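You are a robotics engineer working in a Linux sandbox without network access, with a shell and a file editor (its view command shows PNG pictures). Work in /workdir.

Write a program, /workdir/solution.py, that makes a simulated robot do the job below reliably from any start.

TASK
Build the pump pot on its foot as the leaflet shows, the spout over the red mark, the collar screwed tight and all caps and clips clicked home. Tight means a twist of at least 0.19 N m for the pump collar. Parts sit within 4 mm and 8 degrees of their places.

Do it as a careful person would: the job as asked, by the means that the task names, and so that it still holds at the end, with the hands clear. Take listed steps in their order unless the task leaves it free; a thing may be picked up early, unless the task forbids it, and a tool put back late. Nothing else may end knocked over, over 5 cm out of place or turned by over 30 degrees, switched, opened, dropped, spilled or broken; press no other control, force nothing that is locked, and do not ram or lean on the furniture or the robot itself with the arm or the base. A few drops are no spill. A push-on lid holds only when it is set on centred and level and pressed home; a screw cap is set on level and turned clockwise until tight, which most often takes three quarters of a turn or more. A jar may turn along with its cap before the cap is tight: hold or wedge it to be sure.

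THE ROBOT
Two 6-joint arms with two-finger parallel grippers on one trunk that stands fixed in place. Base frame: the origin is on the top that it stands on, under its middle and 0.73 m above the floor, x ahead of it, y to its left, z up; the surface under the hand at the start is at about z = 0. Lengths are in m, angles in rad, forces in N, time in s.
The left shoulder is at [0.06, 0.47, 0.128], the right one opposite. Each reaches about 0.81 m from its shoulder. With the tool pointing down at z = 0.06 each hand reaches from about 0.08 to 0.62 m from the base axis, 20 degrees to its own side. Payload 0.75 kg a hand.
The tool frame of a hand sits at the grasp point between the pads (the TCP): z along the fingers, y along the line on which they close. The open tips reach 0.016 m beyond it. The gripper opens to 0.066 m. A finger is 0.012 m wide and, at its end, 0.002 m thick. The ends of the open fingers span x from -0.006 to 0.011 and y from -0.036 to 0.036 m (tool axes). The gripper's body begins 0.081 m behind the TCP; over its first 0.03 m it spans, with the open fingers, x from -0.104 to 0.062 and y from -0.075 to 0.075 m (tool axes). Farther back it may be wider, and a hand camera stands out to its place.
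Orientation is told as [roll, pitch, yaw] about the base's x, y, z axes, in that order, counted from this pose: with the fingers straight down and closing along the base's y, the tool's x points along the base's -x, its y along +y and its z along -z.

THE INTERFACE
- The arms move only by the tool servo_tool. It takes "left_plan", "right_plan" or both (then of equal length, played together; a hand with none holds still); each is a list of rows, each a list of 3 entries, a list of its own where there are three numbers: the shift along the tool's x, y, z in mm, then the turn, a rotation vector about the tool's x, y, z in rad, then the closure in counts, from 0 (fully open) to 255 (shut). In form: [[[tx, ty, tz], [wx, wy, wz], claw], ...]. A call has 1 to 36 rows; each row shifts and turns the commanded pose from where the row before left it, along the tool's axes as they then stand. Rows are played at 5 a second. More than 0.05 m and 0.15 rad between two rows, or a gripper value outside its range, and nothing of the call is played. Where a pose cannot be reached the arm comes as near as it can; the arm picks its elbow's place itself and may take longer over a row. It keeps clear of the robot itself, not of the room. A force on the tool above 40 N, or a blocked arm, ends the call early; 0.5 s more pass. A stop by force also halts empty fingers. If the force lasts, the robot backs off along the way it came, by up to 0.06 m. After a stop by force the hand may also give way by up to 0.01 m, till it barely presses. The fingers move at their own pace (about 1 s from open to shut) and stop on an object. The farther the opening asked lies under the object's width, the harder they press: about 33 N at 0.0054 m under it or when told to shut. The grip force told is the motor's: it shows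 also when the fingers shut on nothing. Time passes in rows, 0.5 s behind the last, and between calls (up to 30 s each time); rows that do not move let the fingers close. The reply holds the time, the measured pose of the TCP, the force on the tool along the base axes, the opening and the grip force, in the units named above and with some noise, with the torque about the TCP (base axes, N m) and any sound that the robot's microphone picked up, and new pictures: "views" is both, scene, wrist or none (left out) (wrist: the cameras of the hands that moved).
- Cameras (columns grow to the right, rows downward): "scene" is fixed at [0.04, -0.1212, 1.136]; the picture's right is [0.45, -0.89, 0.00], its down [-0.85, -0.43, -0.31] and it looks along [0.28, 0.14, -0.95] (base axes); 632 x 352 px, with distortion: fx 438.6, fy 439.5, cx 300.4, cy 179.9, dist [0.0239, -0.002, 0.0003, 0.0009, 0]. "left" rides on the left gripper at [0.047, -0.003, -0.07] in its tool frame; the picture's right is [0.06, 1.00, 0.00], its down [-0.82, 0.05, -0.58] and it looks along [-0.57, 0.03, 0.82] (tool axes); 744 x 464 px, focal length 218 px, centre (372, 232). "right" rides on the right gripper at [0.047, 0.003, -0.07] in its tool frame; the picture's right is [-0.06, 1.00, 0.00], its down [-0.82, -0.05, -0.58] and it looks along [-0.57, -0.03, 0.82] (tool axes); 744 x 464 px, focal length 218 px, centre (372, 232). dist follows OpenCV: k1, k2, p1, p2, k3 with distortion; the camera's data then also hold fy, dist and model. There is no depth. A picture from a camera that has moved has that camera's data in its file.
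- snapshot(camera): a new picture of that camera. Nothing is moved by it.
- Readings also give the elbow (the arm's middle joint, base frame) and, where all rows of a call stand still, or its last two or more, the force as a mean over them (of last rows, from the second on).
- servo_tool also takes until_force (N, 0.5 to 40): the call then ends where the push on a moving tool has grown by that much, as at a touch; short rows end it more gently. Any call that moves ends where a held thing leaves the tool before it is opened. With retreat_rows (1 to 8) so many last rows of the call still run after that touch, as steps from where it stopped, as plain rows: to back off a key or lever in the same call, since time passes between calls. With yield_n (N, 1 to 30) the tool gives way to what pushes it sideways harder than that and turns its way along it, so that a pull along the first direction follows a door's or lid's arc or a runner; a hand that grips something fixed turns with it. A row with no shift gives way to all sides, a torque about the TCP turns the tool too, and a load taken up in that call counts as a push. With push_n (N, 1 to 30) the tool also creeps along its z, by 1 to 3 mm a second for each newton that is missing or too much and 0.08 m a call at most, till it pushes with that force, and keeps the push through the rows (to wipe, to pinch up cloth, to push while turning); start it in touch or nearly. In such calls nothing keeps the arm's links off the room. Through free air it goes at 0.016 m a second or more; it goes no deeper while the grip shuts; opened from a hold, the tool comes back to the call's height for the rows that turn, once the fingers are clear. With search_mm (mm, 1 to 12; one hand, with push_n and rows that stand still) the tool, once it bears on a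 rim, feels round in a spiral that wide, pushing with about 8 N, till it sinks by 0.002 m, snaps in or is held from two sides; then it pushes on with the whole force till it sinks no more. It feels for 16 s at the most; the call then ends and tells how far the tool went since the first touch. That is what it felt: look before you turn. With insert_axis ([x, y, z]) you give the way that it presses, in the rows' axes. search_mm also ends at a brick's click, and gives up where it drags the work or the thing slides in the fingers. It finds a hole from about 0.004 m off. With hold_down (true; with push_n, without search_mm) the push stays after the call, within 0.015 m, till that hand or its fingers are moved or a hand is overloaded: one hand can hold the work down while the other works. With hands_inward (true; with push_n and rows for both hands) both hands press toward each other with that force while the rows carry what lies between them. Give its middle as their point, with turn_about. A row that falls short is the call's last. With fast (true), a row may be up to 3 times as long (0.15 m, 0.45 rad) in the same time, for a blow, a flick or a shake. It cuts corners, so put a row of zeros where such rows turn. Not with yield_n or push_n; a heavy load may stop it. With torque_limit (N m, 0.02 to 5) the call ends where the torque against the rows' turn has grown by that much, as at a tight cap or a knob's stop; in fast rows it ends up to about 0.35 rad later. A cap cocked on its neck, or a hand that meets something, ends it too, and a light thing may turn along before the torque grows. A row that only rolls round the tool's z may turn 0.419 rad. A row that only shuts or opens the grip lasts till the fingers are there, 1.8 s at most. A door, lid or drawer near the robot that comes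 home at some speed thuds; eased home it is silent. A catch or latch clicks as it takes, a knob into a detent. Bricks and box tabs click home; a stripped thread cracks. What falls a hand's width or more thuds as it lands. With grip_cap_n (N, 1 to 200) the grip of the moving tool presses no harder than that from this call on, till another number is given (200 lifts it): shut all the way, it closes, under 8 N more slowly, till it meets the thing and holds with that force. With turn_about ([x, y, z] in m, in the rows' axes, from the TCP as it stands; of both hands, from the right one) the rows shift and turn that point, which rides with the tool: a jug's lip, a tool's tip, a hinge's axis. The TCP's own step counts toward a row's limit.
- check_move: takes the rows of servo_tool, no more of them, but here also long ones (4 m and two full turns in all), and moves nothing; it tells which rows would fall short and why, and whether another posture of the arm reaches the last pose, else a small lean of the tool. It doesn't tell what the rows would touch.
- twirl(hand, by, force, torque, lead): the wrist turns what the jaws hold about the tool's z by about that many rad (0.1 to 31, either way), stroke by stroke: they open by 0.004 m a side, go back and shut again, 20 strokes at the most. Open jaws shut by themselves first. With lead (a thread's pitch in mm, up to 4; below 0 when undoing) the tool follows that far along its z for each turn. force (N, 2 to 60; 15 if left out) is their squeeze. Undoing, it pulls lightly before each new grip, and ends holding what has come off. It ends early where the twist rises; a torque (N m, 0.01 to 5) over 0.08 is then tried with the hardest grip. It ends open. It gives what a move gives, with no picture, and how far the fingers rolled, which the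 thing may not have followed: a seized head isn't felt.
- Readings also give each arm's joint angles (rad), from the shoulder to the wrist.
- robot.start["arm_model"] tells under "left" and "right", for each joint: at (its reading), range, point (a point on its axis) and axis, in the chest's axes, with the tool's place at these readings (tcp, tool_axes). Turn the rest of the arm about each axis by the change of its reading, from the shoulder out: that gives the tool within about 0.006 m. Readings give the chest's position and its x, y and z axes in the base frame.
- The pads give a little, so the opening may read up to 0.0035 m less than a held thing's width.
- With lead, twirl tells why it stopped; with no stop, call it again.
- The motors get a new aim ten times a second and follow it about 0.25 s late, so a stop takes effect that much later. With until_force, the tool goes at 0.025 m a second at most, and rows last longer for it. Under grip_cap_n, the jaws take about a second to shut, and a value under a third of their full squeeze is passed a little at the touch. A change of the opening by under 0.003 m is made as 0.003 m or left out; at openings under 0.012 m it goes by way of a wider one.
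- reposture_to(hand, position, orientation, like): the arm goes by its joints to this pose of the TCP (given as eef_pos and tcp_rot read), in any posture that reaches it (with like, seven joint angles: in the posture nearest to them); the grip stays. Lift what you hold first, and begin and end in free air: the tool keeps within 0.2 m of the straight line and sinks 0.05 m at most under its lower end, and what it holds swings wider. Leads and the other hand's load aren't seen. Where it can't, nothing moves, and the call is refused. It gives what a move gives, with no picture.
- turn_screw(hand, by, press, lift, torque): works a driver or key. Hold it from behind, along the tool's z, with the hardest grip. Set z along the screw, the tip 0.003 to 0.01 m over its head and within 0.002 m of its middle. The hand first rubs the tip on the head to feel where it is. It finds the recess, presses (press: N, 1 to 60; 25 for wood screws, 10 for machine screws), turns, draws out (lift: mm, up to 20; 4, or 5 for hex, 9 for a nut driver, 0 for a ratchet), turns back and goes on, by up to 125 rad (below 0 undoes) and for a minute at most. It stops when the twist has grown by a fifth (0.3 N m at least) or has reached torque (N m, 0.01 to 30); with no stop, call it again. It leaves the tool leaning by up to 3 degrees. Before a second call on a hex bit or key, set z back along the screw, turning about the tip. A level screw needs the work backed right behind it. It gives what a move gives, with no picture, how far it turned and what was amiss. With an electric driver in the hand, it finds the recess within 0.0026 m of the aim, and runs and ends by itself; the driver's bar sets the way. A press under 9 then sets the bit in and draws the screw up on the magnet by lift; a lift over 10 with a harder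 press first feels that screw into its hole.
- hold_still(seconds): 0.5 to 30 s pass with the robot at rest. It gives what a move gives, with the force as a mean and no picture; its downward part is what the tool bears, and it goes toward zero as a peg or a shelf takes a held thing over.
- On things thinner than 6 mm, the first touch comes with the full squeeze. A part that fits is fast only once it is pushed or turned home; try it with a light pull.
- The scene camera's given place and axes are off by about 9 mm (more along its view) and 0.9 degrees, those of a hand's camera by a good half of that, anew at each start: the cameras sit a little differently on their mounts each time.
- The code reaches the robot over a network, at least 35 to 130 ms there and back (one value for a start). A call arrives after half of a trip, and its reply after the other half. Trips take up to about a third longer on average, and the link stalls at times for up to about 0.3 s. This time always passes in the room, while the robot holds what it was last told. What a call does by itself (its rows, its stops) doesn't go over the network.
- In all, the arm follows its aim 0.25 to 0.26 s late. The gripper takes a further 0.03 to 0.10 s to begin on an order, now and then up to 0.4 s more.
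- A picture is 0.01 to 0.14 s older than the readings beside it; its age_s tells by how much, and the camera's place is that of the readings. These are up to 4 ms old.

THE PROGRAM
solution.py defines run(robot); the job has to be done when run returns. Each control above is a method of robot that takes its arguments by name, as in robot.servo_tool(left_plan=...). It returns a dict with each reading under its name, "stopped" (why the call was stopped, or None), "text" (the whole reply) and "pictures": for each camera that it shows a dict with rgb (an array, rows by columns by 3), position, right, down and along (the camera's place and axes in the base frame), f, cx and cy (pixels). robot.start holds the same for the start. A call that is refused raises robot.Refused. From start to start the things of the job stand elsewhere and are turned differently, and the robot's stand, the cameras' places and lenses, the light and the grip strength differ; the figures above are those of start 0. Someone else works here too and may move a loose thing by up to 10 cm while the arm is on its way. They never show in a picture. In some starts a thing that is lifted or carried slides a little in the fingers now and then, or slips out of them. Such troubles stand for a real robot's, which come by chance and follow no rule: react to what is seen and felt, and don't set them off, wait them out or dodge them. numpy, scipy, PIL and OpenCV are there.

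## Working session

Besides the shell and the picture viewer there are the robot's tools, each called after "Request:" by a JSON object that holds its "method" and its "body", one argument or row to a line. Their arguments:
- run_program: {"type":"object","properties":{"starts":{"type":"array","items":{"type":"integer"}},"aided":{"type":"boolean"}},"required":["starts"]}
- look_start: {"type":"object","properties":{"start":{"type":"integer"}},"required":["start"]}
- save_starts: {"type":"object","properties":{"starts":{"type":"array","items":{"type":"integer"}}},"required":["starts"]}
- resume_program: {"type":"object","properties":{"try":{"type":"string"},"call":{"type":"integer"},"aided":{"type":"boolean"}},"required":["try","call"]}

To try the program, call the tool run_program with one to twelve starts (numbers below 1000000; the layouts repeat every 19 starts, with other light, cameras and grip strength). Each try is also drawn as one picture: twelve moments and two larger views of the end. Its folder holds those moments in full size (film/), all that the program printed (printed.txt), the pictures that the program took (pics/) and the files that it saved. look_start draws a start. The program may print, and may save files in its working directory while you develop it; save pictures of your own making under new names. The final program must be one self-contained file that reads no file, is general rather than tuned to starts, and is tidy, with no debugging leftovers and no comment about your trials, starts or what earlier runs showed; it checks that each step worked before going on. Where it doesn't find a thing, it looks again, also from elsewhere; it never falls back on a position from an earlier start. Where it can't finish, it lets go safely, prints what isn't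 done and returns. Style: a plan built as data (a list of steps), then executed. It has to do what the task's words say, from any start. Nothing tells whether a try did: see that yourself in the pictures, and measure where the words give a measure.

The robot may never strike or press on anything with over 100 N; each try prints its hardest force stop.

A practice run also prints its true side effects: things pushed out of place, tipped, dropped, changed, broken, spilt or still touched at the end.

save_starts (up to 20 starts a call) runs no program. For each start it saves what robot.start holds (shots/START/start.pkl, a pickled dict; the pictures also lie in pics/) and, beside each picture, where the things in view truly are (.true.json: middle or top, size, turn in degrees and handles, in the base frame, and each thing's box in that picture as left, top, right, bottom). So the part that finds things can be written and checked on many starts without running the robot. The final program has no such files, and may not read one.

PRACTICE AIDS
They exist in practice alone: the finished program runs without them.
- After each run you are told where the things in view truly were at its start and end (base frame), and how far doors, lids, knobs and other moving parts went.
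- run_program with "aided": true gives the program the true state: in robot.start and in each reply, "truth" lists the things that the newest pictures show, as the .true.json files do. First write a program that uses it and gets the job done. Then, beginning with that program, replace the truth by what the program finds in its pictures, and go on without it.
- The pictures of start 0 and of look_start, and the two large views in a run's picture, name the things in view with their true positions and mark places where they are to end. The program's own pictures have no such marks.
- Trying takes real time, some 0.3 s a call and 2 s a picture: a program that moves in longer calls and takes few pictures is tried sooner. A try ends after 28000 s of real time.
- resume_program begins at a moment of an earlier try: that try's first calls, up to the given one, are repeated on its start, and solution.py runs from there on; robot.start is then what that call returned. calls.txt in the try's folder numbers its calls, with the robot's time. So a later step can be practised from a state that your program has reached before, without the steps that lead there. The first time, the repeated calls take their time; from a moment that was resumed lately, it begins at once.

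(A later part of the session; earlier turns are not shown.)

Request:
{"method": "run_program", "body": {
  "starts": [57,59,61,62,63,64,66,67,69,70,71,74],
  "aided": true
}}

```text
start 57: the program ran to its end; ended at 1660 s after 1290 calls; force stops 0; side effects: none; picture: runs/039_start57/film.png
truly, at the start (base frame, m): turntable foot middle [0.263, 0.023, 0.016], turned -89.0 degrees; ball ring middle [0.125, 0.324, 0.004], turned 134.0 degrees; bottom pan middle [0.254, 0.353, 0.014], turned -90.0 degrees; liner seat middle [0.114, 0.044, 0.012], turned -155.0 degrees; wide glass liner middle [0.387, 0.287, 0.067], turned -78.0 degrees; trim band middle [0.219, 0.516, 0.008], turned -18.0 degrees; neck seal middle [0.149, -0.074, 0.004], turned -174.0 degrees; riser tube middle [0.458, -0.214, 0.015], turned 38.0 degrees; pump bellows middle [0.277, -0.085, 0.014], turned 172.0 degrees; pump spring middle [0.312, -0.395, 0.014], turned -89.0 degrees; push plate middle [0.153, -0.173, 0.014], turned -179.0 degrees; pivot cap middle [0.288, 0.161, 0.008], turned 64.0 degrees; steel jacket middle [0.4, 0.467, 0.054], turned -97.0 degrees; pot shoulder middle [0.255, -0.194, 0.041], turned -88.0 degrees; pouring spout middle [0.269, 0.231, 0.007], turned -138.0 degrees; pump collar middle [0.262, -0.328, 0.011], turned -74.0 degrees
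truly, at the end (base frame, m): turntable foot middle [0.26, 0.023, 0.016], turned -89.0 degrees; bottom pan middle [0.267, 0.023, 0.03], turned 149.0 degrees; trim band middle [0.267, 0.024, 0.052], turned 162.0 degrees; steel jacket middle [0.267, 0.023, 0.085], turned 153.0 degrees; pot shoulder middle [0.267, 0.023, 0.181], turned -90.0 degrees; pouring spout middle [0.21, 0.023, 0.174], turned -90.0 degrees; pump collar middle [0.267, 0.023, 0.223], turned 166.0 degrees; press cap middle [0.266, 0.023, 0.243], turned -1.0 degrees; carrying handle middle [0.267, 0.023, 0.228], turned -89.0 degrees; cracked liner middle [0.318, -0.63, 0.069], turned -90.0 degrees; bottom cup middle [0.258, -0.77, 0.155], turned -90.0 degrees; lidless vacuum jug middle [0.348, 0.767, 0.121], turned -172.0 degrees; taped gasket set box middle [0.628, 0.52, 0.035], turned -87.0 degrees; taped badge box middle [0.623, -0.42, 0.035], turned -96.0 degrees; one-cup jug middle [0.258, -0.791, 0.072], turned -90.0 degrees; taped rivet box middle [0.633, 0.37, 0.035], turned -94.0 degrees
BUILT owed 0

start 59: the program ran to its end; ended at 1830 s after 1439 calls; force stops 0; side effects: none; picture: runs/039_start59/film.png
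truly, at the start (base frame, m): turntable foot middle [0.253, 0.091, 0.016], turned -14.0 degrees; ball ring middle [0.096, 0.085, 0.004], turned -63.0 degrees; bottom pan middle [0.222, 0.259, 0.014], turned -98.0 degrees; liner seat middle [0.032, 0.206, 0.012], turned 31.0 degrees; wide glass liner middle [0.381, 0.257, 0.067], turned -98.0 degrees; trim band middle [0.254, 0.464, 0.008], turned -134.0 degrees; neck seal middle [0.463, -0.248, 0.004], turned -78.0 degrees; riser tube middle [0.177, -0.102, 0.015], turned -110.0 degrees; pump bellows middle [0.302, -0.107, 0.014], turned 80.0 degrees; pump spring middle [0.474, -0.144, 0.014], turned -83.0 degrees; push plate middle [0.25, -0.431, 0.014], turned 167.0 degrees; pivot cap middle [0.342, -0.186, 0.008], turned -104.0 degrees; steel jacket middle [0.457, 0.411, 0.054], turned 66.0 degrees; pot shoulder middle [0.24, -0.255, 0.041], turned 169.0 degrees; pouring spout middle [0.075, -0.252, 0.007], turned -42.0 degrees; pump collar middle [0.372, -0.344, 0.011], turned 158.0 degrees
truly, at the end (base frame, m): turntable foot middle [0.253, 0.092, 0.016], turned -14.0 degrees; bottom pan middle [0.255, 0.098, 0.03], turned -155.0 degrees; trim band middle [0.254, 0.099, 0.052], turned -87.0 degrees; steel jacket middle [0.255, 0.098, 0.085], turned 91.0 degrees; pot shoulder middle [0.255, 0.098, 0.181], turned -12.0 degrees; pouring spout middle [0.243, 0.043, 0.174], turned -12.0 degrees; pump collar middle [0.255, 0.098, 0.223], turned -109.0 degrees; press cap middle [0.255, 0.098, 0.243], turned -148.0 degrees; carrying handle middle [0.255, 0.098, 0.228], turned -12.0 degrees; lidless vacuum jug middle [0.348, 0.717, 0.121], turned -172.0 degrees; cracked liner middle [0.318, -0.68, 0.069],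 turned -90.0 degrees; taped badge box middle [0.623, -0.47, 0.035], turned -96.0 degrees; bottom cup middle [0.258, -0.82, 0.155], turned -90.0 degrees; taped gasket set box middle [0.628, 0.47, 0.035], turned -87.0 degrees; taped rivet box middle [0.633, 0.32, 0.035], turned -94.0 degrees; taped washer box middle [0.633, -0.32, 0.035], turned -88.0 degrees
fit trim band: the trim band is not where it was
fit neck seal: the neck seal does not sit in its place
BUILT owed 0

start 61: the program ran to its end; ended at 2175 s after 1619 calls; force stops 0; side effects: none; picture: runs/039_start61/film.png
truly, at the start (base frame, m): turntable foot middle [0.306, 0.064, 0.016], turned -171.0 degrees; ball ring middle [0.27, 0.192, 0.004], turned -87.0 degrees; bottom pan middle [0.096, 0.285, 0.014], turned -43.0 degrees; liner seat middle [0.493, 0.198, 0.012], turned -4.0 degrees; wide glass liner middle [0.469, 0.305, 0.067], turned 161.0 degrees; trim band middle [0.281, 0.494, 0.008], turned -92.0 degrees; neck seal middle [0.525, -0.314, 0.004], turned -39.0 degrees; riser tube middle [0.52, -0.195, 0.015], turned 101.0 degrees; pump bellows middle [0.365, -0.227, 0.014], turned -162.0 degrees; pump spring middle [0.278, -0.293, 0.014], turned -44.0 degrees; push plate middle [0.421, -0.412, 0.014], turned -93.0 degrees; pivot cap middle [0.302, 0.303, 0.008], turned 48.0 degrees; steel jacket middle [0.46, 0.48, 0.054], turned -97.0 degrees; pot shoulder middle [0.301, -0.105, 0.041], turned -94.0 degrees; pouring spout middle [0.36, 0.225, 0.007], turned 112.0 degrees; pump collar middle [0.22, -0.223, 0.011], turned -78.0 degrees
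truly, at the end (base frame, m): turntable foot middle [0.307, 0.063, 0.016], turned -172.0 degrees; bottom pan middle [0.308, 0.056, 0.03], turned 61.0 degrees; trim band middle [0.308, 0.056, 0.052], turned -55.0 degrees; steel jacket middle [0.308, 0.056, 0.085], turned 57.0 degrees; pot shoulder middle [0.308, 0.056, 0.181], turned -172.0 degrees; pouring spout middle [0.3, 0.112, 0.174], turned -171.0 degrees; pump collar middle [0.308, 0.056, 0.223], turned 129.0 degrees; press cap middle [0.309, 0.056, 0.243], turned -123.0 degrees; carrying handle middle [0.308, 0.056, 0.228], turned 8.0 degrees; cracked liner middle [0.368, -0.63, 0.069], turned -90.0 degrees; bottom cup middle [0.308, -0.77, 0.155], turned -90.0 degrees; lidless vacuum jug middle [0.398, 0.767, 0.121], turned -172.0 degrees; one-cup jug middle [0.308, -0.791, 0.072], turned -90.0 degrees; taped gasket set box middle [0.678, 0.52, 0.035], turned -87.0 degrees; taped badge box middle [0.673, -0.42, 0.035], turned -96.0 degrees; leaflet middle [0.567, -0.82, 0.243], turned -90.0 degrees
fit neck seal: the neck seal does not sit in its place
fit collar: the right hand is empty
BUILT owed 0

start 62: the program ran to its end; ended at 2369 s after 1790 calls; force stops 0; side effects: none; picture: runs/039_start62/film.png
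truly, at the start (base frame, m): turntable foot middle [0.309, 0.025, 0.016], turned -92.0 degrees; ball ring middle [0.22, 0.17, 0.004], turned 3.0 degrees; bottom pan middle [0.169, 0.311, 0.014], turned 89.0 degrees; liner seat middle [0.4, 0.352, 0.012], turned -81.0 degrees; wide glass liner middle [0.421, 0.222, 0.067], turned 96.0 degrees; trim band middle [0.234, 0.492, 0.008], turned -71.0 degrees; neck seal middle [0.149, 0.064, 0.004], turned -104.0 degrees; riser tube middle [0.118, -0.217, 0.015], turned 143.0 degrees; pump bellows middle [0.237, -0.371, 0.014], turned 59.0 degrees; pump spring middle [0.319, -0.3, 0.014], turned 126.0 degrees; push plate middle [0.132, -0.088, 0.014], turned -39.0 degrees; pivot cap middle [0.362, -0.087, 0.008], turned -172.0 degrees; steel jacket middle [0.506, 0.464, 0.054], turned 4.0 degrees; pot shoulder middle [0.242, -0.197, 0.041], turned -89.0 degrees; pouring spout middle [0.553, -0.21, 0.007], turned -149.0 degrees; pump collar middle [0.401, -0.472, 0.011], turned -65.0 degrees
truly, at the end (base frame, m): turntable foot middle [0.31, 0.025, 0.016], turned -92.0 degrees; bottom pan middle [0.317, 0.025, 0.03], turned 0.0 degrees; trim band middle [0.316, 0.025, 0.052], turned 3.0 degrees; steel jacket middle [0.317, 0.025, 0.085], turned 59.0 degrees; pot shoulder middle [0.317, 0.025, 0.181], turned -92.0 degrees; pouring spout middle [0.26, 0.026, 0.174], turned -92.0 degrees; pump collar middle [0.317, 0.025, 0.223], turned 83.0 degrees; press cap middle [0.317, 0.024, 0.243], turned -138.0 degrees; carrying handle middle [0.165, -0.023, 0.049], turned -50.0 degrees; cracked liner middle [0.368, -0.63, 0.069], turned -90.0 degrees; lidless vacuum jug middle [0.398, 0.767, 0.121], turned -172.0 degrees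; bottom cup middle [0.308, -0.77, 0.155], turned -90.0 degrees; one-cup jug middle [0.308, -0.791, 0.072], turned -90.0 degrees; screw-in jug base middle [0.166, 0.76, 0.014], turned 120.0 degrees; taped gasket set box middle [0.678, 0.52, 0.035], turned -87.0 degrees; taped badge box middle [0.673, -0.42, 0.035], turned -96.0 degrees
fit handle: the handle has shifted in the hand
fit handle: the handle is nowhere to be seen
fit handle: the handle is nowhere to be seen
fit handle: the handle is nowhere to be seen
fit handle: the handle is nowhere to be seen
fit handle: the handle is nowhere to be seen
GAVE UP 19 fit handle

start 63: the program crashed; ended at 2901 s after 2449 calls; force stops 0; side effects: pp handle is still touched; picture: runs/039_start63/film.png
truly, at the start (base frame, m): turntable foot middle [0.317, 0.06, 0.016], turned -90.0 degrees; ball ring middle [0.137, 0.059, 0.004], turned -48.0 degrees; bottom pan middle [0.293, 0.31, 0.014], turned -90.0 degrees; liner seat middle [0.302, 0.195, 0.012], turned 154.0 degrees; wide glass liner middle [0.456, 0.262, 0.067], turned -13.0 degrees; trim band middle [0.263, 0.457, 0.008], turned 180.0 degrees; neck seal middle [0.32, -0.086, 0.004], turned -144.0 degrees; riser tube middle [0.133, -0.226, 0.015], turned 138.0 degrees; pump bellows middle [0.52, -0.215, 0.014], turned -57.0 degrees; pump spring middle [0.313, -0.276, 0.014], turned 145.0 degrees; push plate middle [0.32, -0.176, 0.014], turned -129.0 degrees; pivot cap middle [0.186, 0.24, 0.008], turned 52.0 degrees; steel jacket middle [0.481, 0.478, 0.054], turned -42.0 degrees; pot shoulder middle [0.449, -0.46, 0.041], turned -140.0 degrees; pouring spout middle [0.217, -0.216, 0.007], turned 78.0 degrees; pump collar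 middle [0.494, -0.318, 0.011], turned 153.0 degrees
truly, at the end (base frame, m): turntable foot middle [0.318, 0.063, 0.016], turned -92.0 degrees; ball ring middle [0.324, 0.063, 0.012], turned -40.0 degrees; bottom pan middle [0.314, -0.009, 0.066], turned 8.0 degrees; trim band middle [0.317, -0.074, 0.062], turned -170.0 degrees; push plate middle [0.323, -0.21, 0.052], turned 5.0 degrees; steel jacket middle [0.317, -0.064, 0.062], turned 4.0 degrees; pot shoulder middle [0.321, -0.16, 0.056], turned 34.0 degrees; pouring spout middle [0.264, -0.154, 0.051], turned 40.0 degrees; pump collar middle [0.323, -0.201, 0.054], turned 171.0 degrees; press cap middle [0.324, -0.223, 0.051], turned 177.0 degrees; carrying handle middle [0.333, 0.462, 0.221], turned -1.0 degrees; cracked liner middle [0.368, -0.63, 0.069], turned -90.0 degrees; lidless vacuum jug middle [0.398, 0.767, 0.121], turned -172.0 degrees; bottom cup middle [0.308, -0.77, 0.155], turned -90.0 degrees; one-cup jug middle [0.308, -0.791, 0.072], turned -90.0 degrees; taped badge box middle [0.673, -0.42, 0.035], turned -96.0 degrees
fit ball ring: the ball ring is not where it was
fit handle: the handle does not go into its place
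fit handle: the handle does not go into its place
fit handle: the handle does not go into its place
fit handle: the handle does not go into its place
fit handle: the foot is nowhere to be seen
Traceback (most recent call last):
  File "solution.py", line 2244, in run
    devrun(robot)
    ~~~~~~^^^^^^^
  File "solution.py", line 2236, in devrun
    if not job.carry_out(step): print('GAVE UP',k,step.action,step.part);break
           ~~~~~~~~~~~~~^^^^^^
  File "solution.py", line 2096, in carry_out
    if not self.eyes.find_again(name) and name in self.scene.pot + [step.part]:
           ~~~~~~~~~~~~~~~~~~~~^^^^^^
  File "solution.py", line 2184, in g
    try: return f(*a,**k)
                ~^^^^^^^^
  File "solution.py", line 1565, in find_again
    views += self.look_round([arm for arm in scene.arms if arm not in scene.held], 0.15)
             ~~~~~~~~~~~~~~~^^^^^^^^^^^^^^^^^^^^^^^^^^^^^^^^^^^^^^^^^^^^^^^^^^^^^^^^^^^^
  File "solution.py", line 1353, in look_round
    views.append(self.look(arm))
                 ~~~~~~~~~^^^^^
  File "solution.py", line 1341, in look
    picture = arm.play([arm.aim], views="wrist")["pictures"][arm.side]
              ~~~~~~~~^^^^^^^^^^^^^^^^^^^^^^^^^^
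  File "solution.py", line 2202, in play
    r=_play(s,aims,*a,**k)
  File "solution.py", line 682, in play
    reply = self.robot.servo_tool(**plan, **options)
  File "solution.py", line 2143, in f
    assert s.clock<LIMIT[0],'dev time limit';assert not os.path.exists('/workdir/STOP'),'dev stop';d=getattr(s.r,k)(**kw);s.n+=1;s.clock=d.get('clock',s.clock);s.note(d)
           ^^^^^^^^^^^^^^^^
AssertionError: dev time limit

start 64: the program ran to its end; ended at 2192 s after 1650 calls; force stops 1, the hardest at 46 N; side effects: pp spout is still touched; picture: runs/039_start64/film.png
truly, at the start (base frame, m): turntable foot middle [0.344, 0.195, 0.016], turned 76.0 degrees; ball ring middle [0.161, 0.215, 0.004], turned 123.0 degrees; bottom pan middle [0.292, 0.386, 0.014], turned 93.0 degrees; liner seat middle [0.477, 0.298, 0.012], turned -1.0 degrees; wide glass liner middle [0.455, 0.433, 0.067], turned 147.0 degrees; trim band middle [0.139, 0.631, 0.008], turned 74.0 degrees; neck seal middle [0.132, -0.281, 0.004], turned -40.0 degrees; riser tube middle [0.38, -0.143, 0.015], turned -170.0 degrees; pump bellows middle [0.355, -0.21, 0.014], turned 141.0 degrees; pump spring middle [0.482, -0.183, 0.014], turned -43.0 degrees; push plate middle [0.449, -0.062, 0.014], turned -29.0 degrees; pivot cap middle [0.092, 0.181, 0.008], turned -143.0 degrees; steel jacket middle [0.488, 0.577, 0.054], turned -104.0 degrees; pot shoulder middle [0.178, -0.037, 0.041], turned -160.0 degrees; pouring spout middle [0.186, 0.082, 0.007], turned -79.0 degrees; pump collar middle [0.317, -0.337, 0.011], turned 75.0 degrees
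truly, at the end (base frame, m): turntable foot middle [0.32, 0.196, 0.016], turned 73.0 degrees; ball ring middle [0.315, 0.197, 0.012], turned 153.0 degrees; bottom pan middle [0.259, 0.037, 0.015], turned -136.0 degrees; trim band middle [0.259, 0.038, 0.037], turned 88.0 degrees; riser tube middle [0.259, 0.039, 0.104], turned -39.0 degrees; pump bellows middle [0.355, -0.21, 0.014], turned 141.0 degrees; pump spring middle [0.482, -0.183, 0.014], turned -43.0 degrees; push plate middle [0.449, -0.062, 0.014], turned -29.0 degrees; steel jacket middle [0.258, 0.038, 0.07], turned -119.0 degrees; pot shoulder middle [0.257, 0.041, 0.167], turned -79.0 degrees; pouring spout middle [0.201, 0.029, 0.158], turned -81.0 degrees; pump collar middle [0.317, -0.337, 0.011], turned 75.0 degrees; press cap middle [0.562, -0.201, 0.007], turned -154.0 degrees; carrying handle middle [0.461, 0.185, 0.072], turned -88.0 degrees; bottom cup middle [0.308, -0.67, 0.155], turned -90.0 degrees; cracked liner middle [0.368, -0.53, 0.069], turned -90.0 degrees
fit trim band: the trim band does not sit in its place
fit neck seal: the neck seal does not sit in its place
fit neck seal: the neck seal does not sit in its place
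fit neck seal: the neck seal does not sit in its place
fit spout: the spout does not go into its place
fit spout: the spout does not go into its place
fit spout: the pot is not where it was
fit spout: the spout does not go into its place
fit spout: the foot is nowhere to be seen
fit spout: the foot is nowhere to be seen
GAVE UP 12 fit spout

start 66: the program ran to its end; ended at 2118 s after 1826 calls; force stops 0; side effects: none; picture: runs/039_start66/film.png
truly, at the start (base frame, m): turntable foot middle [0.295, 0.113, 0.016], turned -93.0 degrees; ball ring middle [0.222, 0.235, 0.004], turned 62.0 degrees; bottom pan middle [0.243, 0.36, 0.014], turned -90.0 degrees; liner seat middle [0.408, 0.242, 0.012], turned -93.0 degrees; wide glass liner middle [0.388, 0.351, 0.067], turned -81.0 degrees; trim band middle [0.228, 0.528, 0.008], turned -117.0 degrees; neck seal middle [0.128, 0.042, 0.004], turned 121.0 degrees; riser tube middle [0.348, 0.244, 0.014], turned -108.0 degrees; pump bellows middle [0.076, -0.316, 0.014], turned 170.0 degrees; pump spring middle [0.313, -0.324, 0.014], turned 42.0 degrees; push plate middle [0.444, -0.149, 0.014], turned 101.0 degrees; pivot cap middle [0.115, 0.286, 0.008], turned -34.0 degrees; steel jacket middle [0.443, 0.516, 0.054], turned 88.0 degrees; pot shoulder middle [0.254, -0.187, 0.041], turned -105.0 degrees; pouring spout middle [0.097, -0.208, 0.007], turned 77.0 degrees; pump collar middle [0.409, -0.265, 0.011], turned -156.0 degrees
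truly, at the end (base frame, m): turntable foot middle [0.296, 0.114, 0.016], turned -93.0 degrees; bottom pan middle [0.302, 0.115, 0.03], turned -153.0 degrees; trim band middle [0.303, 0.114, 0.052], turned -111.0 degrees; pump bellows middle [0.303, 0.115, 0.2], turned -8.0 degrees; pump spring middle [0.128, 0.044, 0.014], turned 47.0 degrees; push plate middle [0.444, -0.149, 0.014], turned 101.0 degrees; steel jacket middle [0.302, 0.115, 0.085], turned -92.0 degrees; pot shoulder middle [0.302, 0.115, 0.181], turned -94.0 degrees; pouring spout middle [0.246, 0.119, 0.174], turned -94.0 degrees; pump collar middle [0.409, -0.265, 0.011], turned -156.0 degrees; press cap middle [0.258, -0.053, 0.007], turned -2.0 degrees; carrying handle middle [0.422, 0.092, 0.072], turned -92.0 degrees; cracked liner middle [0.318, -0.58, 0.069], turned -90.0 degrees; bottom cup middle [0.258, -0.72, 0.155], turned -90.0 degrees; one-cup jug middle [0.258, -0.741, 0.072], turned -90.0 degrees; leaflet middle [0.517, -0.77, 0.243], turned -90.0 degrees
fit ball ring: something near the ball ring has been moved
fit liner seat: something near the liner seat has been moved
fit glass liner: the glass liner does not sit right in the hand
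fit neck seal: the neck seal does not sit in its place
fit riser tube: the riser tube is not where it was
fit spring: the spring does not go into its place
fit spring: the spring does not go into its place
fit spring: the right arm cannot go that way
fit spring: the spring does not go into its place
fit spring: the right arm cannot go that way
fit spring: the spring does not go into its place
GAVE UP 14 fit spring

start 67: the program ran to its end; ended at 1865 s after 1420 calls; force stops 0; side effects: none; picture: runs/039_start67/film.png
truly, at the start (base frame, m): turntable foot middle [0.316, 0.006, 0.016], turned -88.0 degrees; ball ring middle [0.13, -0.043, 0.004], turned 58.0 degrees; bottom pan middle [0.293, 0.26, 0.014], turned -90.0 degrees; liner seat middle [0.31, 0.127, 0.012], turned -47.0 degrees; wide glass liner middle [0.447, 0.231, 0.067], turned -120.0 degrees; trim band middle [0.284, 0.422, 0.008], turned -105.0 degrees; neck seal middle [0.125, -0.341, 0.004], turned 124.0 degrees; riser tube middle [0.146, -0.058, 0.017], turned 59.0 degrees; pump bellows middle [0.458, -0.393, 0.014], turned 107.0 degrees; pump spring middle [0.518, -0.29, 0.014], turned 5.0 degrees; push plate middle [0.363, -0.113, 0.014], turned -113.0 degrees; pivot cap middle [0.145, 0.293, 0.008], turned -84.0 degrees; steel jacket middle [0.456, 0.386, 0.054], turned -97.0 degrees; pot shoulder middle [0.3, -0.245, 0.041], turned -101.0 degrees; pouring spout middle [0.239, 0.13, 0.007], turned -47.0 degrees; pump collar middle [0.145, -0.192, 0.011], turned 92.0 degrees
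truly, at the end (base frame, m): turntable foot middle [0.317, 0.008, 0.016], turned -88.0 degrees; bottom pan middle [0.324, 0.009, 0.03], turned -167.0 degrees; trim band middle [0.324, 0.008, 0.052], turned 92.0 degrees; riser tube middle [0.325, 0.008, 0.119], turned 138.0 degrees; steel jacket middle [0.324, 0.009, 0.085], turned 177.0 degrees; pot shoulder middle [0.324, 0.009, 0.181], turned -90.0 degrees; pouring spout middle [0.267, 0.009, 0.174], turned -90.0 degrees; pump collar middle [0.324, 0.009, 0.223], turned 111.0 degrees; press cap middle [0.324, 0.008, 0.243], turned 136.0 degrees; carrying handle middle [0.324, 0.009, 0.228], turned -90.0 degrees; cracked liner middle [0.368, -0.68, 0.069], turned -90.0 degrees; lidless vacuum jug middle [0.398, 0.717, 0.121], turned -172.0 degrees; bottom cup middle [0.308, -0.82, 0.155], turned -90.0 degrees; screw-in jug base middle [0.166, 0.71, 0.014], turned 120.0 degrees; taped badge box middle [0.673, -0.47, 0.035], turned -96.0 degrees; one-cup jug middle [0.308, -0.841, 0.072], turned -90.0 degrees
fit riser tube: the riser tube is not where it was
fit collar: the right hand is empty
BUILT owed 0

start 69: the program ran to its end; ended at 1823 s after 1423 calls; force stops 0; side effects: none; picture: runs/039_start69/film.png
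truly, at the start (base frame, m): turntable foot middle [0.331, 0.076, 0.016], turned -174.0 degrees; ball ring middle [0.29, 0.2, 0.004], turned 106.0 degrees; bottom pan middle [0.196, 0.317, 0.014], turned -176.0 degrees; liner seat middle [0.404, 0.2, 0.012], turned -104.0 degrees; wide glass liner middle [0.447, 0.304, 0.067], turned 84.0 degrees; trim band middle [0.282, 0.488, 0.008], turned -139.0 degrees; neck seal middle [0.334, -0.104, 0.004], turned 91.0 degrees; riser tube middle [0.344, -0.023, 0.014], turned -79.0 degrees; pump bellows middle [0.08, -0.28, 0.014], turned 173.0 degrees; pump spring middle [0.182, -0.038, 0.014], turned 1.0 degrees; push plate middle [0.53, -0.207, 0.014], turned 37.0 degrees; pivot cap middle [0.136, 0.058, 0.008], turned -149.0 degrees; steel jacket middle [0.461, 0.478, 0.054], turned 83.0 degrees; pot shoulder middle [0.3, -0.23, 0.041], turned -165.0 degrees; pouring spout middle [0.202, 0.135, 0.007], turned 88.0 degrees; pump collar middle [0.431, -0.244, 0.011], turned -98.0 degrees
truly, at the end (base frame, m): turntable foot middle [0.334, 0.076, 0.016], turned -174.0 degrees; bottom pan middle [0.335, 0.07, 0.03], turned 89.0 degrees; trim band middle [0.335, 0.07, 0.052], turned 48.0 degrees; steel jacket middle [0.335, 0.07, 0.085], turned 75.0 degrees; pot shoulder middle [0.335, 0.07, 0.181], turned -173.0 degrees; pouring spout middle [0.327, 0.127, 0.174], turned -172.0 degrees; pump collar middle [0.335, 0.07, 0.223], turned -14.0 degrees; press cap middle [0.335, 0.071, 0.243], turned 109.0 degrees; carrying handle middle [0.335, 0.07, 0.228], turned 7.0 degrees; cracked liner middle [0.368, -0.63, 0.069], turned -90.0 degrees; bottom cup middle [0.308, -0.77, 0.155], turned -90.0 degrees; lidless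 vacuum jug middle [0.398, 0.767, 0.121], turned -172.0 degrees; one-cup jug middle [0.308, -0.791, 0.072], turned -90.0 degrees; taped badge box middle [0.673, -0.42, 0.035], turned -96.0 degrees; leaflet middle [0.567, -0.82, 0.243], turned -90.0 degrees; taped gasket set box middle [0.678, 0.52, 0.035], turned -87.0 degrees
fit press cap: the press cap is not where it was
BUILT owed 0

start 70: the program ran to its end; ended at 1353 s after 948 calls; force stops 0; side effects: none; picture: runs/039_start70/film.png
truly, at the start (base frame, m): turntable foot middle [0.248, -0.066, 0.016], turned -68.0 degrees; ball ring middle [0.304, 0.241, 0.004], turned 172.0 degrees; bottom pan middle [0.272, 0.105, 0.014], turned -77.0 degrees; liner seat middle [0.457, 0.118, 0.012], turned 154.0 degrees; wide glass liner middle [0.432, 0.247, 0.067], turned -90.0 degrees; trim band middle [0.345, 0.422, 0.008], turned 90.0 degrees; neck seal middle [0.315, -0.426, 0.004], turned 29.0 degrees; riser tube middle [0.412, -0.297, 0.015], turned 21.0 degrees; pump bellows middle [0.099, -0.179, 0.014], turned 174.0 degrees; push plate middle [0.399, -0.552, 0.014], turned 69.0 degrees; pivot cap middle [0.194, 0.221, 0.008], turned 39.0 degrees; steel jacket middle [0.543, 0.416, 0.054], turned 23.0 degrees; pot shoulder middle [0.287, -0.28, 0.041], turned -95.0 degrees; pouring spout middle [0.19, -0.44, 0.007], turned -119.0 degrees; pump collar middle [0.493, -0.534, 0.011], turned 82.0 degrees; press cap middle [0.532, -0.361, 0.007], turned -85.0 degrees
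truly, at the end (base frame, m): turntable foot middle [0.248, -0.066, 0.016], turned -68.0 degrees; bottom pan middle [0.254, -0.063, 0.03], turned -42.0 degrees; liner seat middle [0.254, -0.063, 0.032], turned 147.0 degrees; wide glass liner middle [0.379, -0.159, 0.043], turned -47.0 degrees; trim band middle [0.254, -0.063, 0.052], turned -53.0 degrees; riser tube middle [0.412, -0.297, 0.015], turned 21.0 degrees; pump bellows middle [0.099, -0.179, 0.014], turned 174.0 degrees; push plate middle [0.399, -0.552, 0.014], turned 69.0 degrees; steel jacket middle [0.254, -0.063, 0.085], turned -27.0 degrees; pot shoulder middle [0.287, -0.28, 0.041], turned -95.0 degrees; pouring spout middle [0.19, -0.44, 0.007], turned -119.0 degrees; pump collar middle [0.493, -0.534, 0.011], turned 82.0 degrees; press cap middle [0.532, -0.361, 0.007], turned -85.0 degrees; carrying handle middle [0.478, -0.039, 0.072], turned -96.0 degrees; lidless vacuum jug middle [0.398, 0.667, 0.121], turned -172.0 degrees; cracked liner middle [0.368, -0.73, 0.069], turned -90.0 degrees
fit steel jacket: the right arm cannot reach that far
fit steel jacket: the right hand is empty
fit neck seal: the pot is not where it was
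fit neck seal: the pot is not where it was
fit neck seal: the neck seal does not sit in its place
fit neck seal: the neck seal is nowhere to be seen
fit neck seal: the neck seal is nowhere to be seen
fit neck seal: the neck seal is nowhere to be seen
GAVE UP 9 fit neck seal

start 71: the program ran to its end; ended at 1655 s after 1302 calls; force stops 0; side effects: none; picture: runs/039_start71/film.png
truly, at the start (base frame, m): turntable foot middle [0.324, 0.069, 0.016], turned -83.0 degrees; ball ring middle [0.095, 0.191, 0.004], turned 130.0 degrees; bottom pan middle [0.286, 0.313, 0.014], turned -90.0 degrees; liner seat middle [0.284, 0.196, 0.012], turned -35.0 degrees; wide glass liner middle [0.47, 0.298, 0.067], turned -85.0 degrees; trim band middle [0.262, 0.502, 0.008], turned -25.0 degrees; neck seal middle [0.134, -0.018, 0.004], turned -55.0 degrees; riser tube middle [0.489, -0.055, 0.014], turned 111.0 degrees; pump bellows middle [0.319, -0.418, 0.014], turned 86.0 degrees; pump spring middle [0.324, -0.362, 0.014], turned -156.0 degrees; push plate middle [0.561, -0.209, 0.014], turned 11.0 degrees; pivot cap middle [0.214, 0.093, 0.008], turned 38.0 degrees; steel jacket middle [0.505, 0.469, 0.054], turned 156.0 degrees; pot shoulder middle [0.136, -0.186, 0.041], turned 1.0 degrees; pouring spout middle [0.418, -0.063, 0.01], turned -87.0 degrees; pump collar middle [0.396, -0.194, 0.011], turned -78.0 degrees
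truly, at the end (base frame, m): turntable foot middle [0.326, 0.07, 0.016], turned -83.0 degrees; bottom pan middle [0.332, 0.071, 0.03], turned -176.0 degrees; trim band middle [0.332, 0.071, 0.052], turned 161.0 degrees; steel jacket middle [0.332, 0.071, 0.085], turned 58.0 degrees; pot shoulder middle [0.332, 0.071, 0.181], turned -85.0 degrees; pouring spout middle [0.276, 0.066, 0.174], turned -85.0 degrees; pump collar middle [0.332, 0.071, 0.223], turned -12.0 degrees; press cap middle [0.332, 0.071, 0.243], turned -31.0 degrees; carrying handle middle [0.332, 0.071, 0.228], turned -84.0 degrees; cracked liner middle [0.368, -0.63, 0.069], turned -90.0 degrees; bottom cup middle [0.308, -0.77, 0.155], turned -90.0 degrees; lidless vacuum jug middle [0.398, 0.767, 0.121], turned -172.0 degrees; one-cup jug middle [0.308, -0.791, 0.072], turned -90.0 degrees; taped badge box middle [0.673, -0.42, 0.035], turned -96.0 degrees; leaflet middle [0.567, -0.82, 0.243], turned -90.0 degrees; taped gasket set box middle [0.678, 0.52, 0.035], turned -87.0 degrees
BUILT owed 0

start 74: the program ran to its end; ended at 2324 s after 2158 calls; force stops 0; side effects: none; picture: runs/039_start74/film.png
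truly, at the start (base frame, m): turntable foot middle [0.315, -0.057, 0.016], turned 100.0 degrees; ball ring middle [0.159, 0.035, 0.004], turned 73.0 degrees; bottom pan middle [0.214, 0.293, 0.014], turned -81.0 degrees; liner seat middle [0.171, 0.127, 0.012], turned -143.0 degrees; wide glass liner middle [0.452, 0.263, 0.067], turned 88.0 degrees; trim band middle [0.307, 0.465, 0.008], turned -102.0 degrees; neck seal middle [0.175, -0.17, 0.004], turned 40.0 degrees; riser tube middle [0.507, -0.206, 0.015], turned -106.0 degrees; pump bellows middle [0.538, -0.293, 0.014], turned -62.0 degrees; pump spring middle [0.395, -0.197, 0.014], turned 63.0 degrees; push plate middle [0.148, -0.046, 0.014], turned 90.0 degrees; pivot cap middle [0.207, 0.389, 0.008], turned -11.0 degrees; steel jacket middle [0.47, 0.482, 0.054], turned 172.0 degrees; pot shoulder middle [0.311, -0.407, 0.041], turned -80.0 degrees; pouring spout middle [0.442, 0.179, 0.007], turned -160.0 degrees; pump collar middle [0.06, -0.33, 0.011], turned -161.0 degrees
truly, at the end (base frame, m): turntable foot middle [0.314, -0.055, 0.016], turned 99.0 degrees; bottom pan middle [0.308, -0.057, 0.03], turned 138.0 degrees; trim band middle [0.308, -0.057, 0.052], turned 42.0 degrees; riser tube middle [0.308, -0.058, 0.119], turned 169.0 degrees; pump bellows middle [0.309, -0.057, 0.2], turned -33.0 degrees; pump spring middle [0.309, -0.056, 0.202], turned 48.0 degrees; push plate middle [0.382, -0.131, 0.014], turned 54.0 degrees; steel jacket middle [0.308, -0.057, 0.086], turned 114.0 degrees; pot shoulder middle [0.308, -0.057, 0.183], turned 100.0 degrees; pouring spout middle [0.364, -0.047, 0.175], turned 101.0 degrees; pump collar middle [0.168, -0.014, 0.011], turned -113.0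 degrees; press cap middle [0.392, -0.294, 0.007], turned 103.0 degrees; carrying handle middle [0.46, 0.048, 0.072], turned -69.0 degrees; cracked liner middle [0.368, -0.63, 0.069], turned -90.0 degrees; bottom cup middle [0.308, -0.77, 0.155], turned -90.0 degrees; lidless vacuum jug middle [0.398, 0.767, 0.121], turned -172.0 degrees
fit collar: the pot is not where it was
fit collar: the collar does not go into its place
fit collar: the collar does not go into its place
fit collar: the collar does not go into its place
fit collar: the collar does not go into its place
fit collar: the collar does not go into its place
GAVE UP 16 fit collar
```

```bash
cd /workdir; grep '!!\|MOVED' runs/039_start{62,63,64,66,70,74}/log.txt | cut -c6-170; cat lg
```

```text
039_start62/log.txt:[1430 1738] !! fit handle: the handle has shifted in the hand
039_start62/log.txt:[1505 1863] !! fit handle: the handle is nowhere to be seen
039_start62/log.txt:[1573 1985] !! fit handle: the handle is nowhere to be seen
039_start62/log.txt:[1642 2104] !! fit handle: the handle is nowhere to be seen
039_start62/log.txt:[1713 2230] !! fit handle: the handle is nowhere to be seen
039_start62/log.txt:[1790 2368] !! fit handle: the handle is nowhere to be seen
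039_start62/log.txt:[1790 2368] !! GAVE UP 19 fit handle
039_start63/log.txt:[68 126] MOVED ball ring [0.137, 0.059, 0.004] [0.197, -0.019, 0.004]
039_start63/log.txt:[71 128] !! fit ball ring: the ball ring is not where it was
039_start63/log.txt:[1482 1788] !! fit handle: the handle does not go into its place
039_start63/log.txt:[1748 2044] !! fit handle: the handle does not go into its place
039_start63/log.txt:[1959 2261] !! fit handle: the handle does not go into its place
039_start63/log.txt:[2387 2787] !! fit handle: the handle does not go into its place
039_start63/log.txt:[2430 2861] !! fit handle: the foot is nowhere to be seen
039_start64/log.txt:[431 606] !! fit trim band: the trim band does not sit in its place
039_start64/log.txt:[548 783] !! fit neck seal: the neck seal does not sit in its place
039_start64/log.txt:[592 855] !! fit neck seal: the neck seal does not sit in its place
039_start64/log.txt:[651 962] !! fit neck seal: the neck seal does not sit in its place
039_start64/log.txt:[1023 1428] !! fit spout: the spout does not go into its place
039_start64/log.txt:[1176 1592] !! fit spout: the spout does not go into its place
039_start64/log.txt:[1373 1842] !! fit spout: the pot is not where it was
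039_start64/log.txt:[1580 2053] !! fit spout: the spout does not go into its place
039_start64/log.txt:[1614 2116] !! fit spout: the foot is nowhere to be seen
039_start64/log.txt:[1648 2182] !! fit spout: the foot is nowhere to be seen
039_start64/log.txt:[1648 2182] !! GAVE UP 12 fit spout
039_start66/log.txt:[66 121] !! fit ball ring: something near the ball ring has been moved
039_start66/log.txt:[199 288] !! fit liner seat: something near the liner seat has been moved
039_start66/log.txt:[295 407] !! fit glass liner: the glass liner does not sit right in the hand
039_start66/log.txt:[590 808] !! fit neck seal: the neck seal does not sit in its place
039_start66/log.txt:[698 956] !! fit riser tube: the riser tube is not where it was
039_start66/log.txt:[1196 1515] !! fit spring: the spring does not go into its place
039_start66/log.txt:[1409 1713] !! fit spring: the spring does not go into its place
039_start66/log.txt:[1421 1739] !! fit spring: the right arm cannot go that way
039_start66/log.txt:[1610 1907] !! fit spring: the spring does not go into its place
039_start66/log.txt:[1622 1931] !! fit spring: the right arm cannot go that way
039_start66/log.txt:[1807 2091] !! fit spring: the spring does not go into its place
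039_start66/log.txt:[1807 2091] !! GAVE UP 14 fit spring
039_start70/log.txt:[347 434] !! fit steel jacket: the right arm cannot reach that far
039_start70/log.txt:[357 450] !! fit steel jacket: the right hand is empty
039_start70/log.txt:[658 863] !! fit neck seal: the pot is not where it was
039_start70/log.txt:[672 891] !! fit neck seal: the pot is not where it was
039_start70/log.txt:[733 996] !! fit neck seal: the neck seal does not sit in its place
039_start70/log.txt:[805 1117] !! fit neck seal: the neck seal is nowhere to be seen
039_start70/log.txt:[873 1227] !! fit neck seal: the neck seal is nowhere to be seen
039_start70/log.txt:[948 1353] !! fit neck seal: the neck seal is nowhere to be seen
039_start70/log.txt:[948 1353] !! GAVE UP 9 fit neck seal
039_start74/log.txt:[1172 1349] !! fit collar: the pot is not where it was
039_start74/log.txt:[1358 1534] !! fit collar: the collar does not go into its place
039_start74/log.txt:[1562 1737] !! fit collar: the collar does not go into its place
039_start74/log.txt:[1747 1914] !! fit collar: the collar does not go into its place
039_start74/log.txt:[1944 2103] !! fit collar: the collar does not go into its place
039_start74/log.txt:[2141 2294] !! fit collar: the collar does not go into its place
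039_start74/log.txt:[2141 2294] !! GAVE UP 16 fit collar
#!/bin/bash
# ./lg RUN from to [a] : short log (calls from..to); a = with 'at' lines
f=runs/$1/log.txt
awk -v a=$2 -v b=$3 '{n=substr($1,2)+0; if(n>=a&&n<=b) print}' $f | grep -v "] settle\|] jaws\|] review $" | { [ -n "$4" ] && cat || grep -v "   at "; } | awk '{k=$1 $3 $4 $5; if($3=="fit"&&k==p) next; p=k; print}' | sed -e 's/  */ /g' -e 's/\[ /[/g' -e 's/ fit / /' | cut -c1-160
```

```bash
cd /workdir && grep -n "=====" runs/039_start74/log.txt | tail -8; ./lg 039_start74 1010 1200 a | cut -c1-150 | tail -75
```

```text
324:[482 604] ===== 9 fit neck seal
359:[520 654] ===== 10 fit shoulder
400:[577 715] ===== 11 fit riser tube
506:[653 797] ===== 12 fit spout
668:[886 1063] ===== 13 fit bellows
788:[932 1115] ===== 14 fit spring
830:[977 1162] ===== 15 fit push plate
869:[1019 1207] ===== 16 fit collar
[1058 1250] at [-0.1 -0.1 2.4] 0.2° F [2.1 6.6 5. ] w58.7
[1059 1251] at [0.1 -0.5 2.3] 0.2° F [2.6 7.8 5.1] w58.7
[1060 1252] at [0.9 -0.1 2.3] 0.5° F [-1.2 1.5 9.3] w58.7
[1060 1252] lower 4 [0.9 -0.1 2.3] F [-1.2 1.5 9.3]
[1063 1254] sight collar hand m0.73 c0.85 n371 moved [1. 1.3 0.3]° [-0.1 0.1 0.1]mm mid [305.1 -58.6 248.7] tilt 1.2 true [307. -58. 247.] 1 -63.0
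[1063 1254] sight shoulder m0.94 c0.57 n25 moved [0.7 -0.3 -0. ]° [1.5 3.5 -0.4]mm mid [307.3 -54.3 181.7] tilt 0.8 true [308. -57. 181.] 0 99.0
[1066 1257] at [0.1 0.7 7.4] 0.2° F [-0.3 1.4 2.4] w58.7
[1067 1258] at [0.5 0.7 4.7] 0.0° F [1. 1.6 4.5] w58.7
[1068 1259] at [0.4 1.3 2.3] 0.3° F [-0.2 0.8 5.9] w58.5
[1069 1260] at [2. 1.6 2.6] 0.5° F [0.2 5. 11.5] w58.5
[1069 1260] lower 4 [2. 1.6 2.6] F [0.2 5. 11.5]
[1074 1263] at [0.5 0.8 9.1] 0.2° F [3.1 8.7 2.2] w58.5
[1075 1264] at [-0.3 0.3 6. ] 0.2° F [3.9 8.1 1.8] w58.5
[1076 1265] at [-0. 0.8 5.6] 0.3° F [3. 7.5 2.6] w58.5
[1077 1266] at [0.1 0.6 5.5] 0.6° F [1.9 6.5 2.4] w58.5
[1078 1267] at [-1. -0.5 2.5] 0.6° F [0.1 -1.5 0.7] w58.5
[1079 1267] at [-1.1 -0.4 2.6] 0.6° F [0.7 1.8 4.5] w58.5
[1080 1268] at [0.4 0.1 2.5] 0.5° F [-0.1 0.3 7.1] w58.5
[1080 1268] lower 4 [0.4 0.1 2.5] F [-0.1 0.3 7.1]
[1085 1272] at [0.4 0.1 9.3] 0.2° F [0. 1.9 3.5] w58.5
[1086 1273] at [0.4 0.4 7.6] 0.2° F [1.3 1.5 3.7] w58.5
[1087 1274] at [0.3 0.2 4.4] 0.2° F [-0.1 1.2 2.2] w58.5
[1088 1275] at [0.4 0.3 2.7] 0.2° F [0.7 1.5 3.9] w58.5
[1089 1275] at [1.5 0.6 2.8] 0.3° F [0.4 4.6 9.4] w58.5
[1089 1275] lower 4 [1.5 0.6 2.8] F [0.4 4.6 9.4]
[1092 1278] sight collar hand m0.74 c0.81 n388 moved [0.9 0.8 0.2]° [-0.2 0.1 0.5]mm mid [305.6 -58.6 246. ] tilt 1.0 true [307. -58. 244.] 1 -63.0
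[1092 1278] sight shoulder m0.92 c0.52 n102 moved [0.6 -0.1 0. ]° [0.7 2.8 -0.7]mm mid [306.5 -55. 181.4] tilt 0.7 true [307. -59. 181.] 0 98.0
[1098 1284] at [0.2 -0.5 14.1] 0.4° F [-0.1 -2.3 7.2] w58.5
[1098 1284] lower 4 [0.2 -0.5 14.1] F [-0.1 -2.3 7.2]
[1101 1286] sight collar hand m0.72 c0.85 n397 moved [0.2 0. 0.1]° [-0. 0. 0.1]mm mid [304. -55. 244.8] tilt 0.7 true [306. -55. 243.] 1 -63.0
[1101 1286] sight shoulder m0.92 c0.39 n140 moved [0.3 0.8 0.3]° [-3.2 1.4 -1.1]mm mid [303.3 -53.1 181. ] tilt 0.8 true [307. -58. 181.] 0 98.0
[1107 1291] at [-0.1 0.3 6.8] 0.2° F [3.6 8.1 2.8] w58.5
[1108 1292] at [0. 0.1 6.3] 0.3° F [3.3 6.9 3.6] w58.5
[1109 1293] at [0.1 -0.3 6.3] 0.5° F [3.3 7.4 4.5] w58.5
[1110 1294] at [0.5 -0.6 6. ] 0.5° F [1.6 1.6 10.1] w58.5
[1110 1294] lower 4 [0.5 -0.6 6. ] F [1.6 1.6 10.1]
[1115 1297] at [0.6 0.6 8.9] 0.3° F [-0.7 -3.2 -0.3] w58.5
[1116 1298] at [0.7 0.6 7.9] 0.2° F [0.9 0.3 2.6] w58.5
[1117 1299] at [3. 0.1 5.7] 0.8° F [1.4 3.5 12.2] w58.3
[1117 1299] lower 4 [3. 0.1 5.7] F [1.4 3.5 12.2]
[1120 1302] sight collar hand m0.77 c0.85 n391 moved [-0.2 -0.1 -0. ]° [0. -0. -0.]mm mid [302.1 -53.5 247.8] tilt 0.5 true [304. -53. 246.] 2 -63.0
[1120 1302] sight shoulder m0.00 c0.70 n0 moved [0. 0. -0.]° [0. 0. 0.]mm mid [302.7 -52.9 182.1] tilt 0.0 true [307. -58. 181.] 0 99.0
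[1126 1307] at [0.5 -0.5 16.7] 0.5° F [-3.1 -6.1 5.8] w58.3
[1127 1308] at [0.9 -0.4 16.6] 0.2° F [-2.1 -6.1 6.7] w58.3
[1127 1308] lower 4 [0.9 -0.4 16.6] F [-2.1 -6.1 6.7]
[1129 1310] sight collar hand m0.76 c0.84 n387 moved [-0.1 0.3 -0. ]° [0. -0. -0.1]mm mid [302. -52.1 245.8] tilt 0.5 true [304. -52. 244.] 1 -63.0
[1129 1310] sight shoulder m0.94 c0.47 n102 moved [0.5 0.3 -0. ]° [-1.2 2.3 -0.9]mm mid [301.5 -50.7 181.2] tilt 0.6 true [307. -58. 181.] 0 99.0
[1135 1315] at [0.6 -1.5 16.1] 0.6° F [-0.3 -5.9 13.1] w58.3
[1135 1315] lower 4 [0.6 -1.5 16.1] F [-0.3 -5.9 13.1]
[1137 1317] sight collar hand m0.76 c0.84 n370 moved [-0.5 1.3 -0.1]° [-0. -0.1 -0.1]mm mid [300.4 -49.8 245.1] tilt 1.3 true [302. -49. 244.] 2 -63.0
[1137 1317] sight shoulder m0.89 c0.53 n99 moved [0.3 0.3 0.7]° [-1. 2.4 -1.1]mm mid [300.3 -47.9 181. ] tilt 0.5 true [307. -57. 181.] 0 99.0
[1143 1323] at [0.4 -1.6 14.9] 0.4° F [-0.4 -7.5 17.2] w58.7
[1143 1323] lower 4 [0.4 -1.6 14.9] F [-0.4 -7.5 17.2]
[1145 1325] sight collar hand m0.78 c0.85 n362 moved [-1.9 2.7 -0.4]° [0.3 -0.3 -0.9]mm mid [299.1 -47.5 244.8] tilt 3.0 true [301. -47. 243.] 4 -61.0
[1145 1325] sight shoulder m0.91 c0.60 n77 moved [0.4 0.7 -0. ]° [-3. 1.5 -0.9]mm mid [297.1 -46.2 181.2] tilt 0.8 true [307. -56. 181.] 0 99.0
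[1152 1331] at [-0.8 -2.7 16. ] 0.4° F [-0.4 -7.4 17.1] w58.7
[1152 1331] lower 4 [-0.8 -2.7 16. ] F [-0.4 -7.4 17.1]
[1154 1332] sight collar hand m0.77 c0.82 n359 moved [-0.7 3.8 -0.1]° [-0.1 -0. -0.4]mm mid [294.5 -46.2 245.2] tilt 3.2 true [296. -46. 244.] 3 -61.0
[1154 1332] sight shoulder m0.54 c0.72 n107 moved [0.1 1.2 1.4]° [-5.3 1.7 -2.7]mm mid [291.3 -44.1 179.4] tilt 1.2 true [304. -55. 182.] 1 99.0
[1158 1336] >> heard: pop
[1161 1338] at [-1.8 -1.4 15.8] 0.4° F [-2. -6.8 22. ] w58.9
[1161 1338] lower 4 [-1.8 -1.4 15.8] F [-2. -6.8 22. ]
[1163 1341] sight collar hand m0.72 c0.85 n342 moved [-0.5 5.7 -0.1]° [-0.3 -0. -0.3]mm mid [285.9 -43.8 245.1] tilt 4.8 true [287. -43. 244.] 5 -60.0
[1163 1341] sight shoulder m0.29 c0.61 n242 moved [1.7 0.5 1.4]° [-0. 1. -1.]mm mid [290.4 -43.1 181.1] tilt 1.8 true [299. -53. 184.] 3 98.0
[1170 1347] at [-3.4 -2.3 16. ] 0.3° F [-2. -9.4 17.8] w58.9
[1170 1347] lower 4 [-3.4 -2.3 16. ] F [-2. -9.4 17.8]
[1172 1349] sight collar hand m0.70 c0.92 n367 moved [-0. 4.8 -0. ]° [-0.4 -0. 0.1]mm mid [286.4 -41.8 244.4] tilt 4.0 true [288. -41. 244.] 5 -58.0
[1172 1349] sight shoulder m0.29 c0.50 n372 moved [-0.2 -0.8 2.5]° [1.2 0.7 -1. ]mm mid [291.3 -41.2 181.1] tilt 0.8 true [300. -52. 184.] 3 98.0
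[1172 1349] !! collar: the pot is not where it was
[1176 1360] >> heard: thud
[1187 1376] find trim band m0.84 c0.85 [304.7 -55.1 51.9] tilt 0 [0.306, -0.055, 0.052]
[1190 1389] sight collar hand m0.73 c0.91 n384 moved [0.3 3.3 -0. ]° [-0.4 -0. 0. ]mm mid [314.6 -61.6 252.3] tilt 1.0 true [316. -61. 251.] 2 -48.0
[1190 1389] sight shoulder m0.44 c0.79 n288 moved [0.2 0.9 2. ]° [-3.6 2.8 1.2]mm mid [300.5 -51.4 183. ] tilt 0.9 true [299. -48. 185.] 4 98.0
[1198 1397] sight collar hand m0.70 c0.92 n382 moved [-0.1 0. 0. ]° [-0.1 -0. 0.2]mm mid [308.2 -55.2 253. ] tilt 1.1 true [310. -55. 252.] 1 -45.0
[1198 1397] sight shoulder m0.59 c0.81 n267 moved [0.2 -0.3 -1. ]° [-0.1 0.6 0.5]mm mid [299.7 -50.8 182.4] tilt 0.4 true [299. -48. 185.] 4 98.0
```

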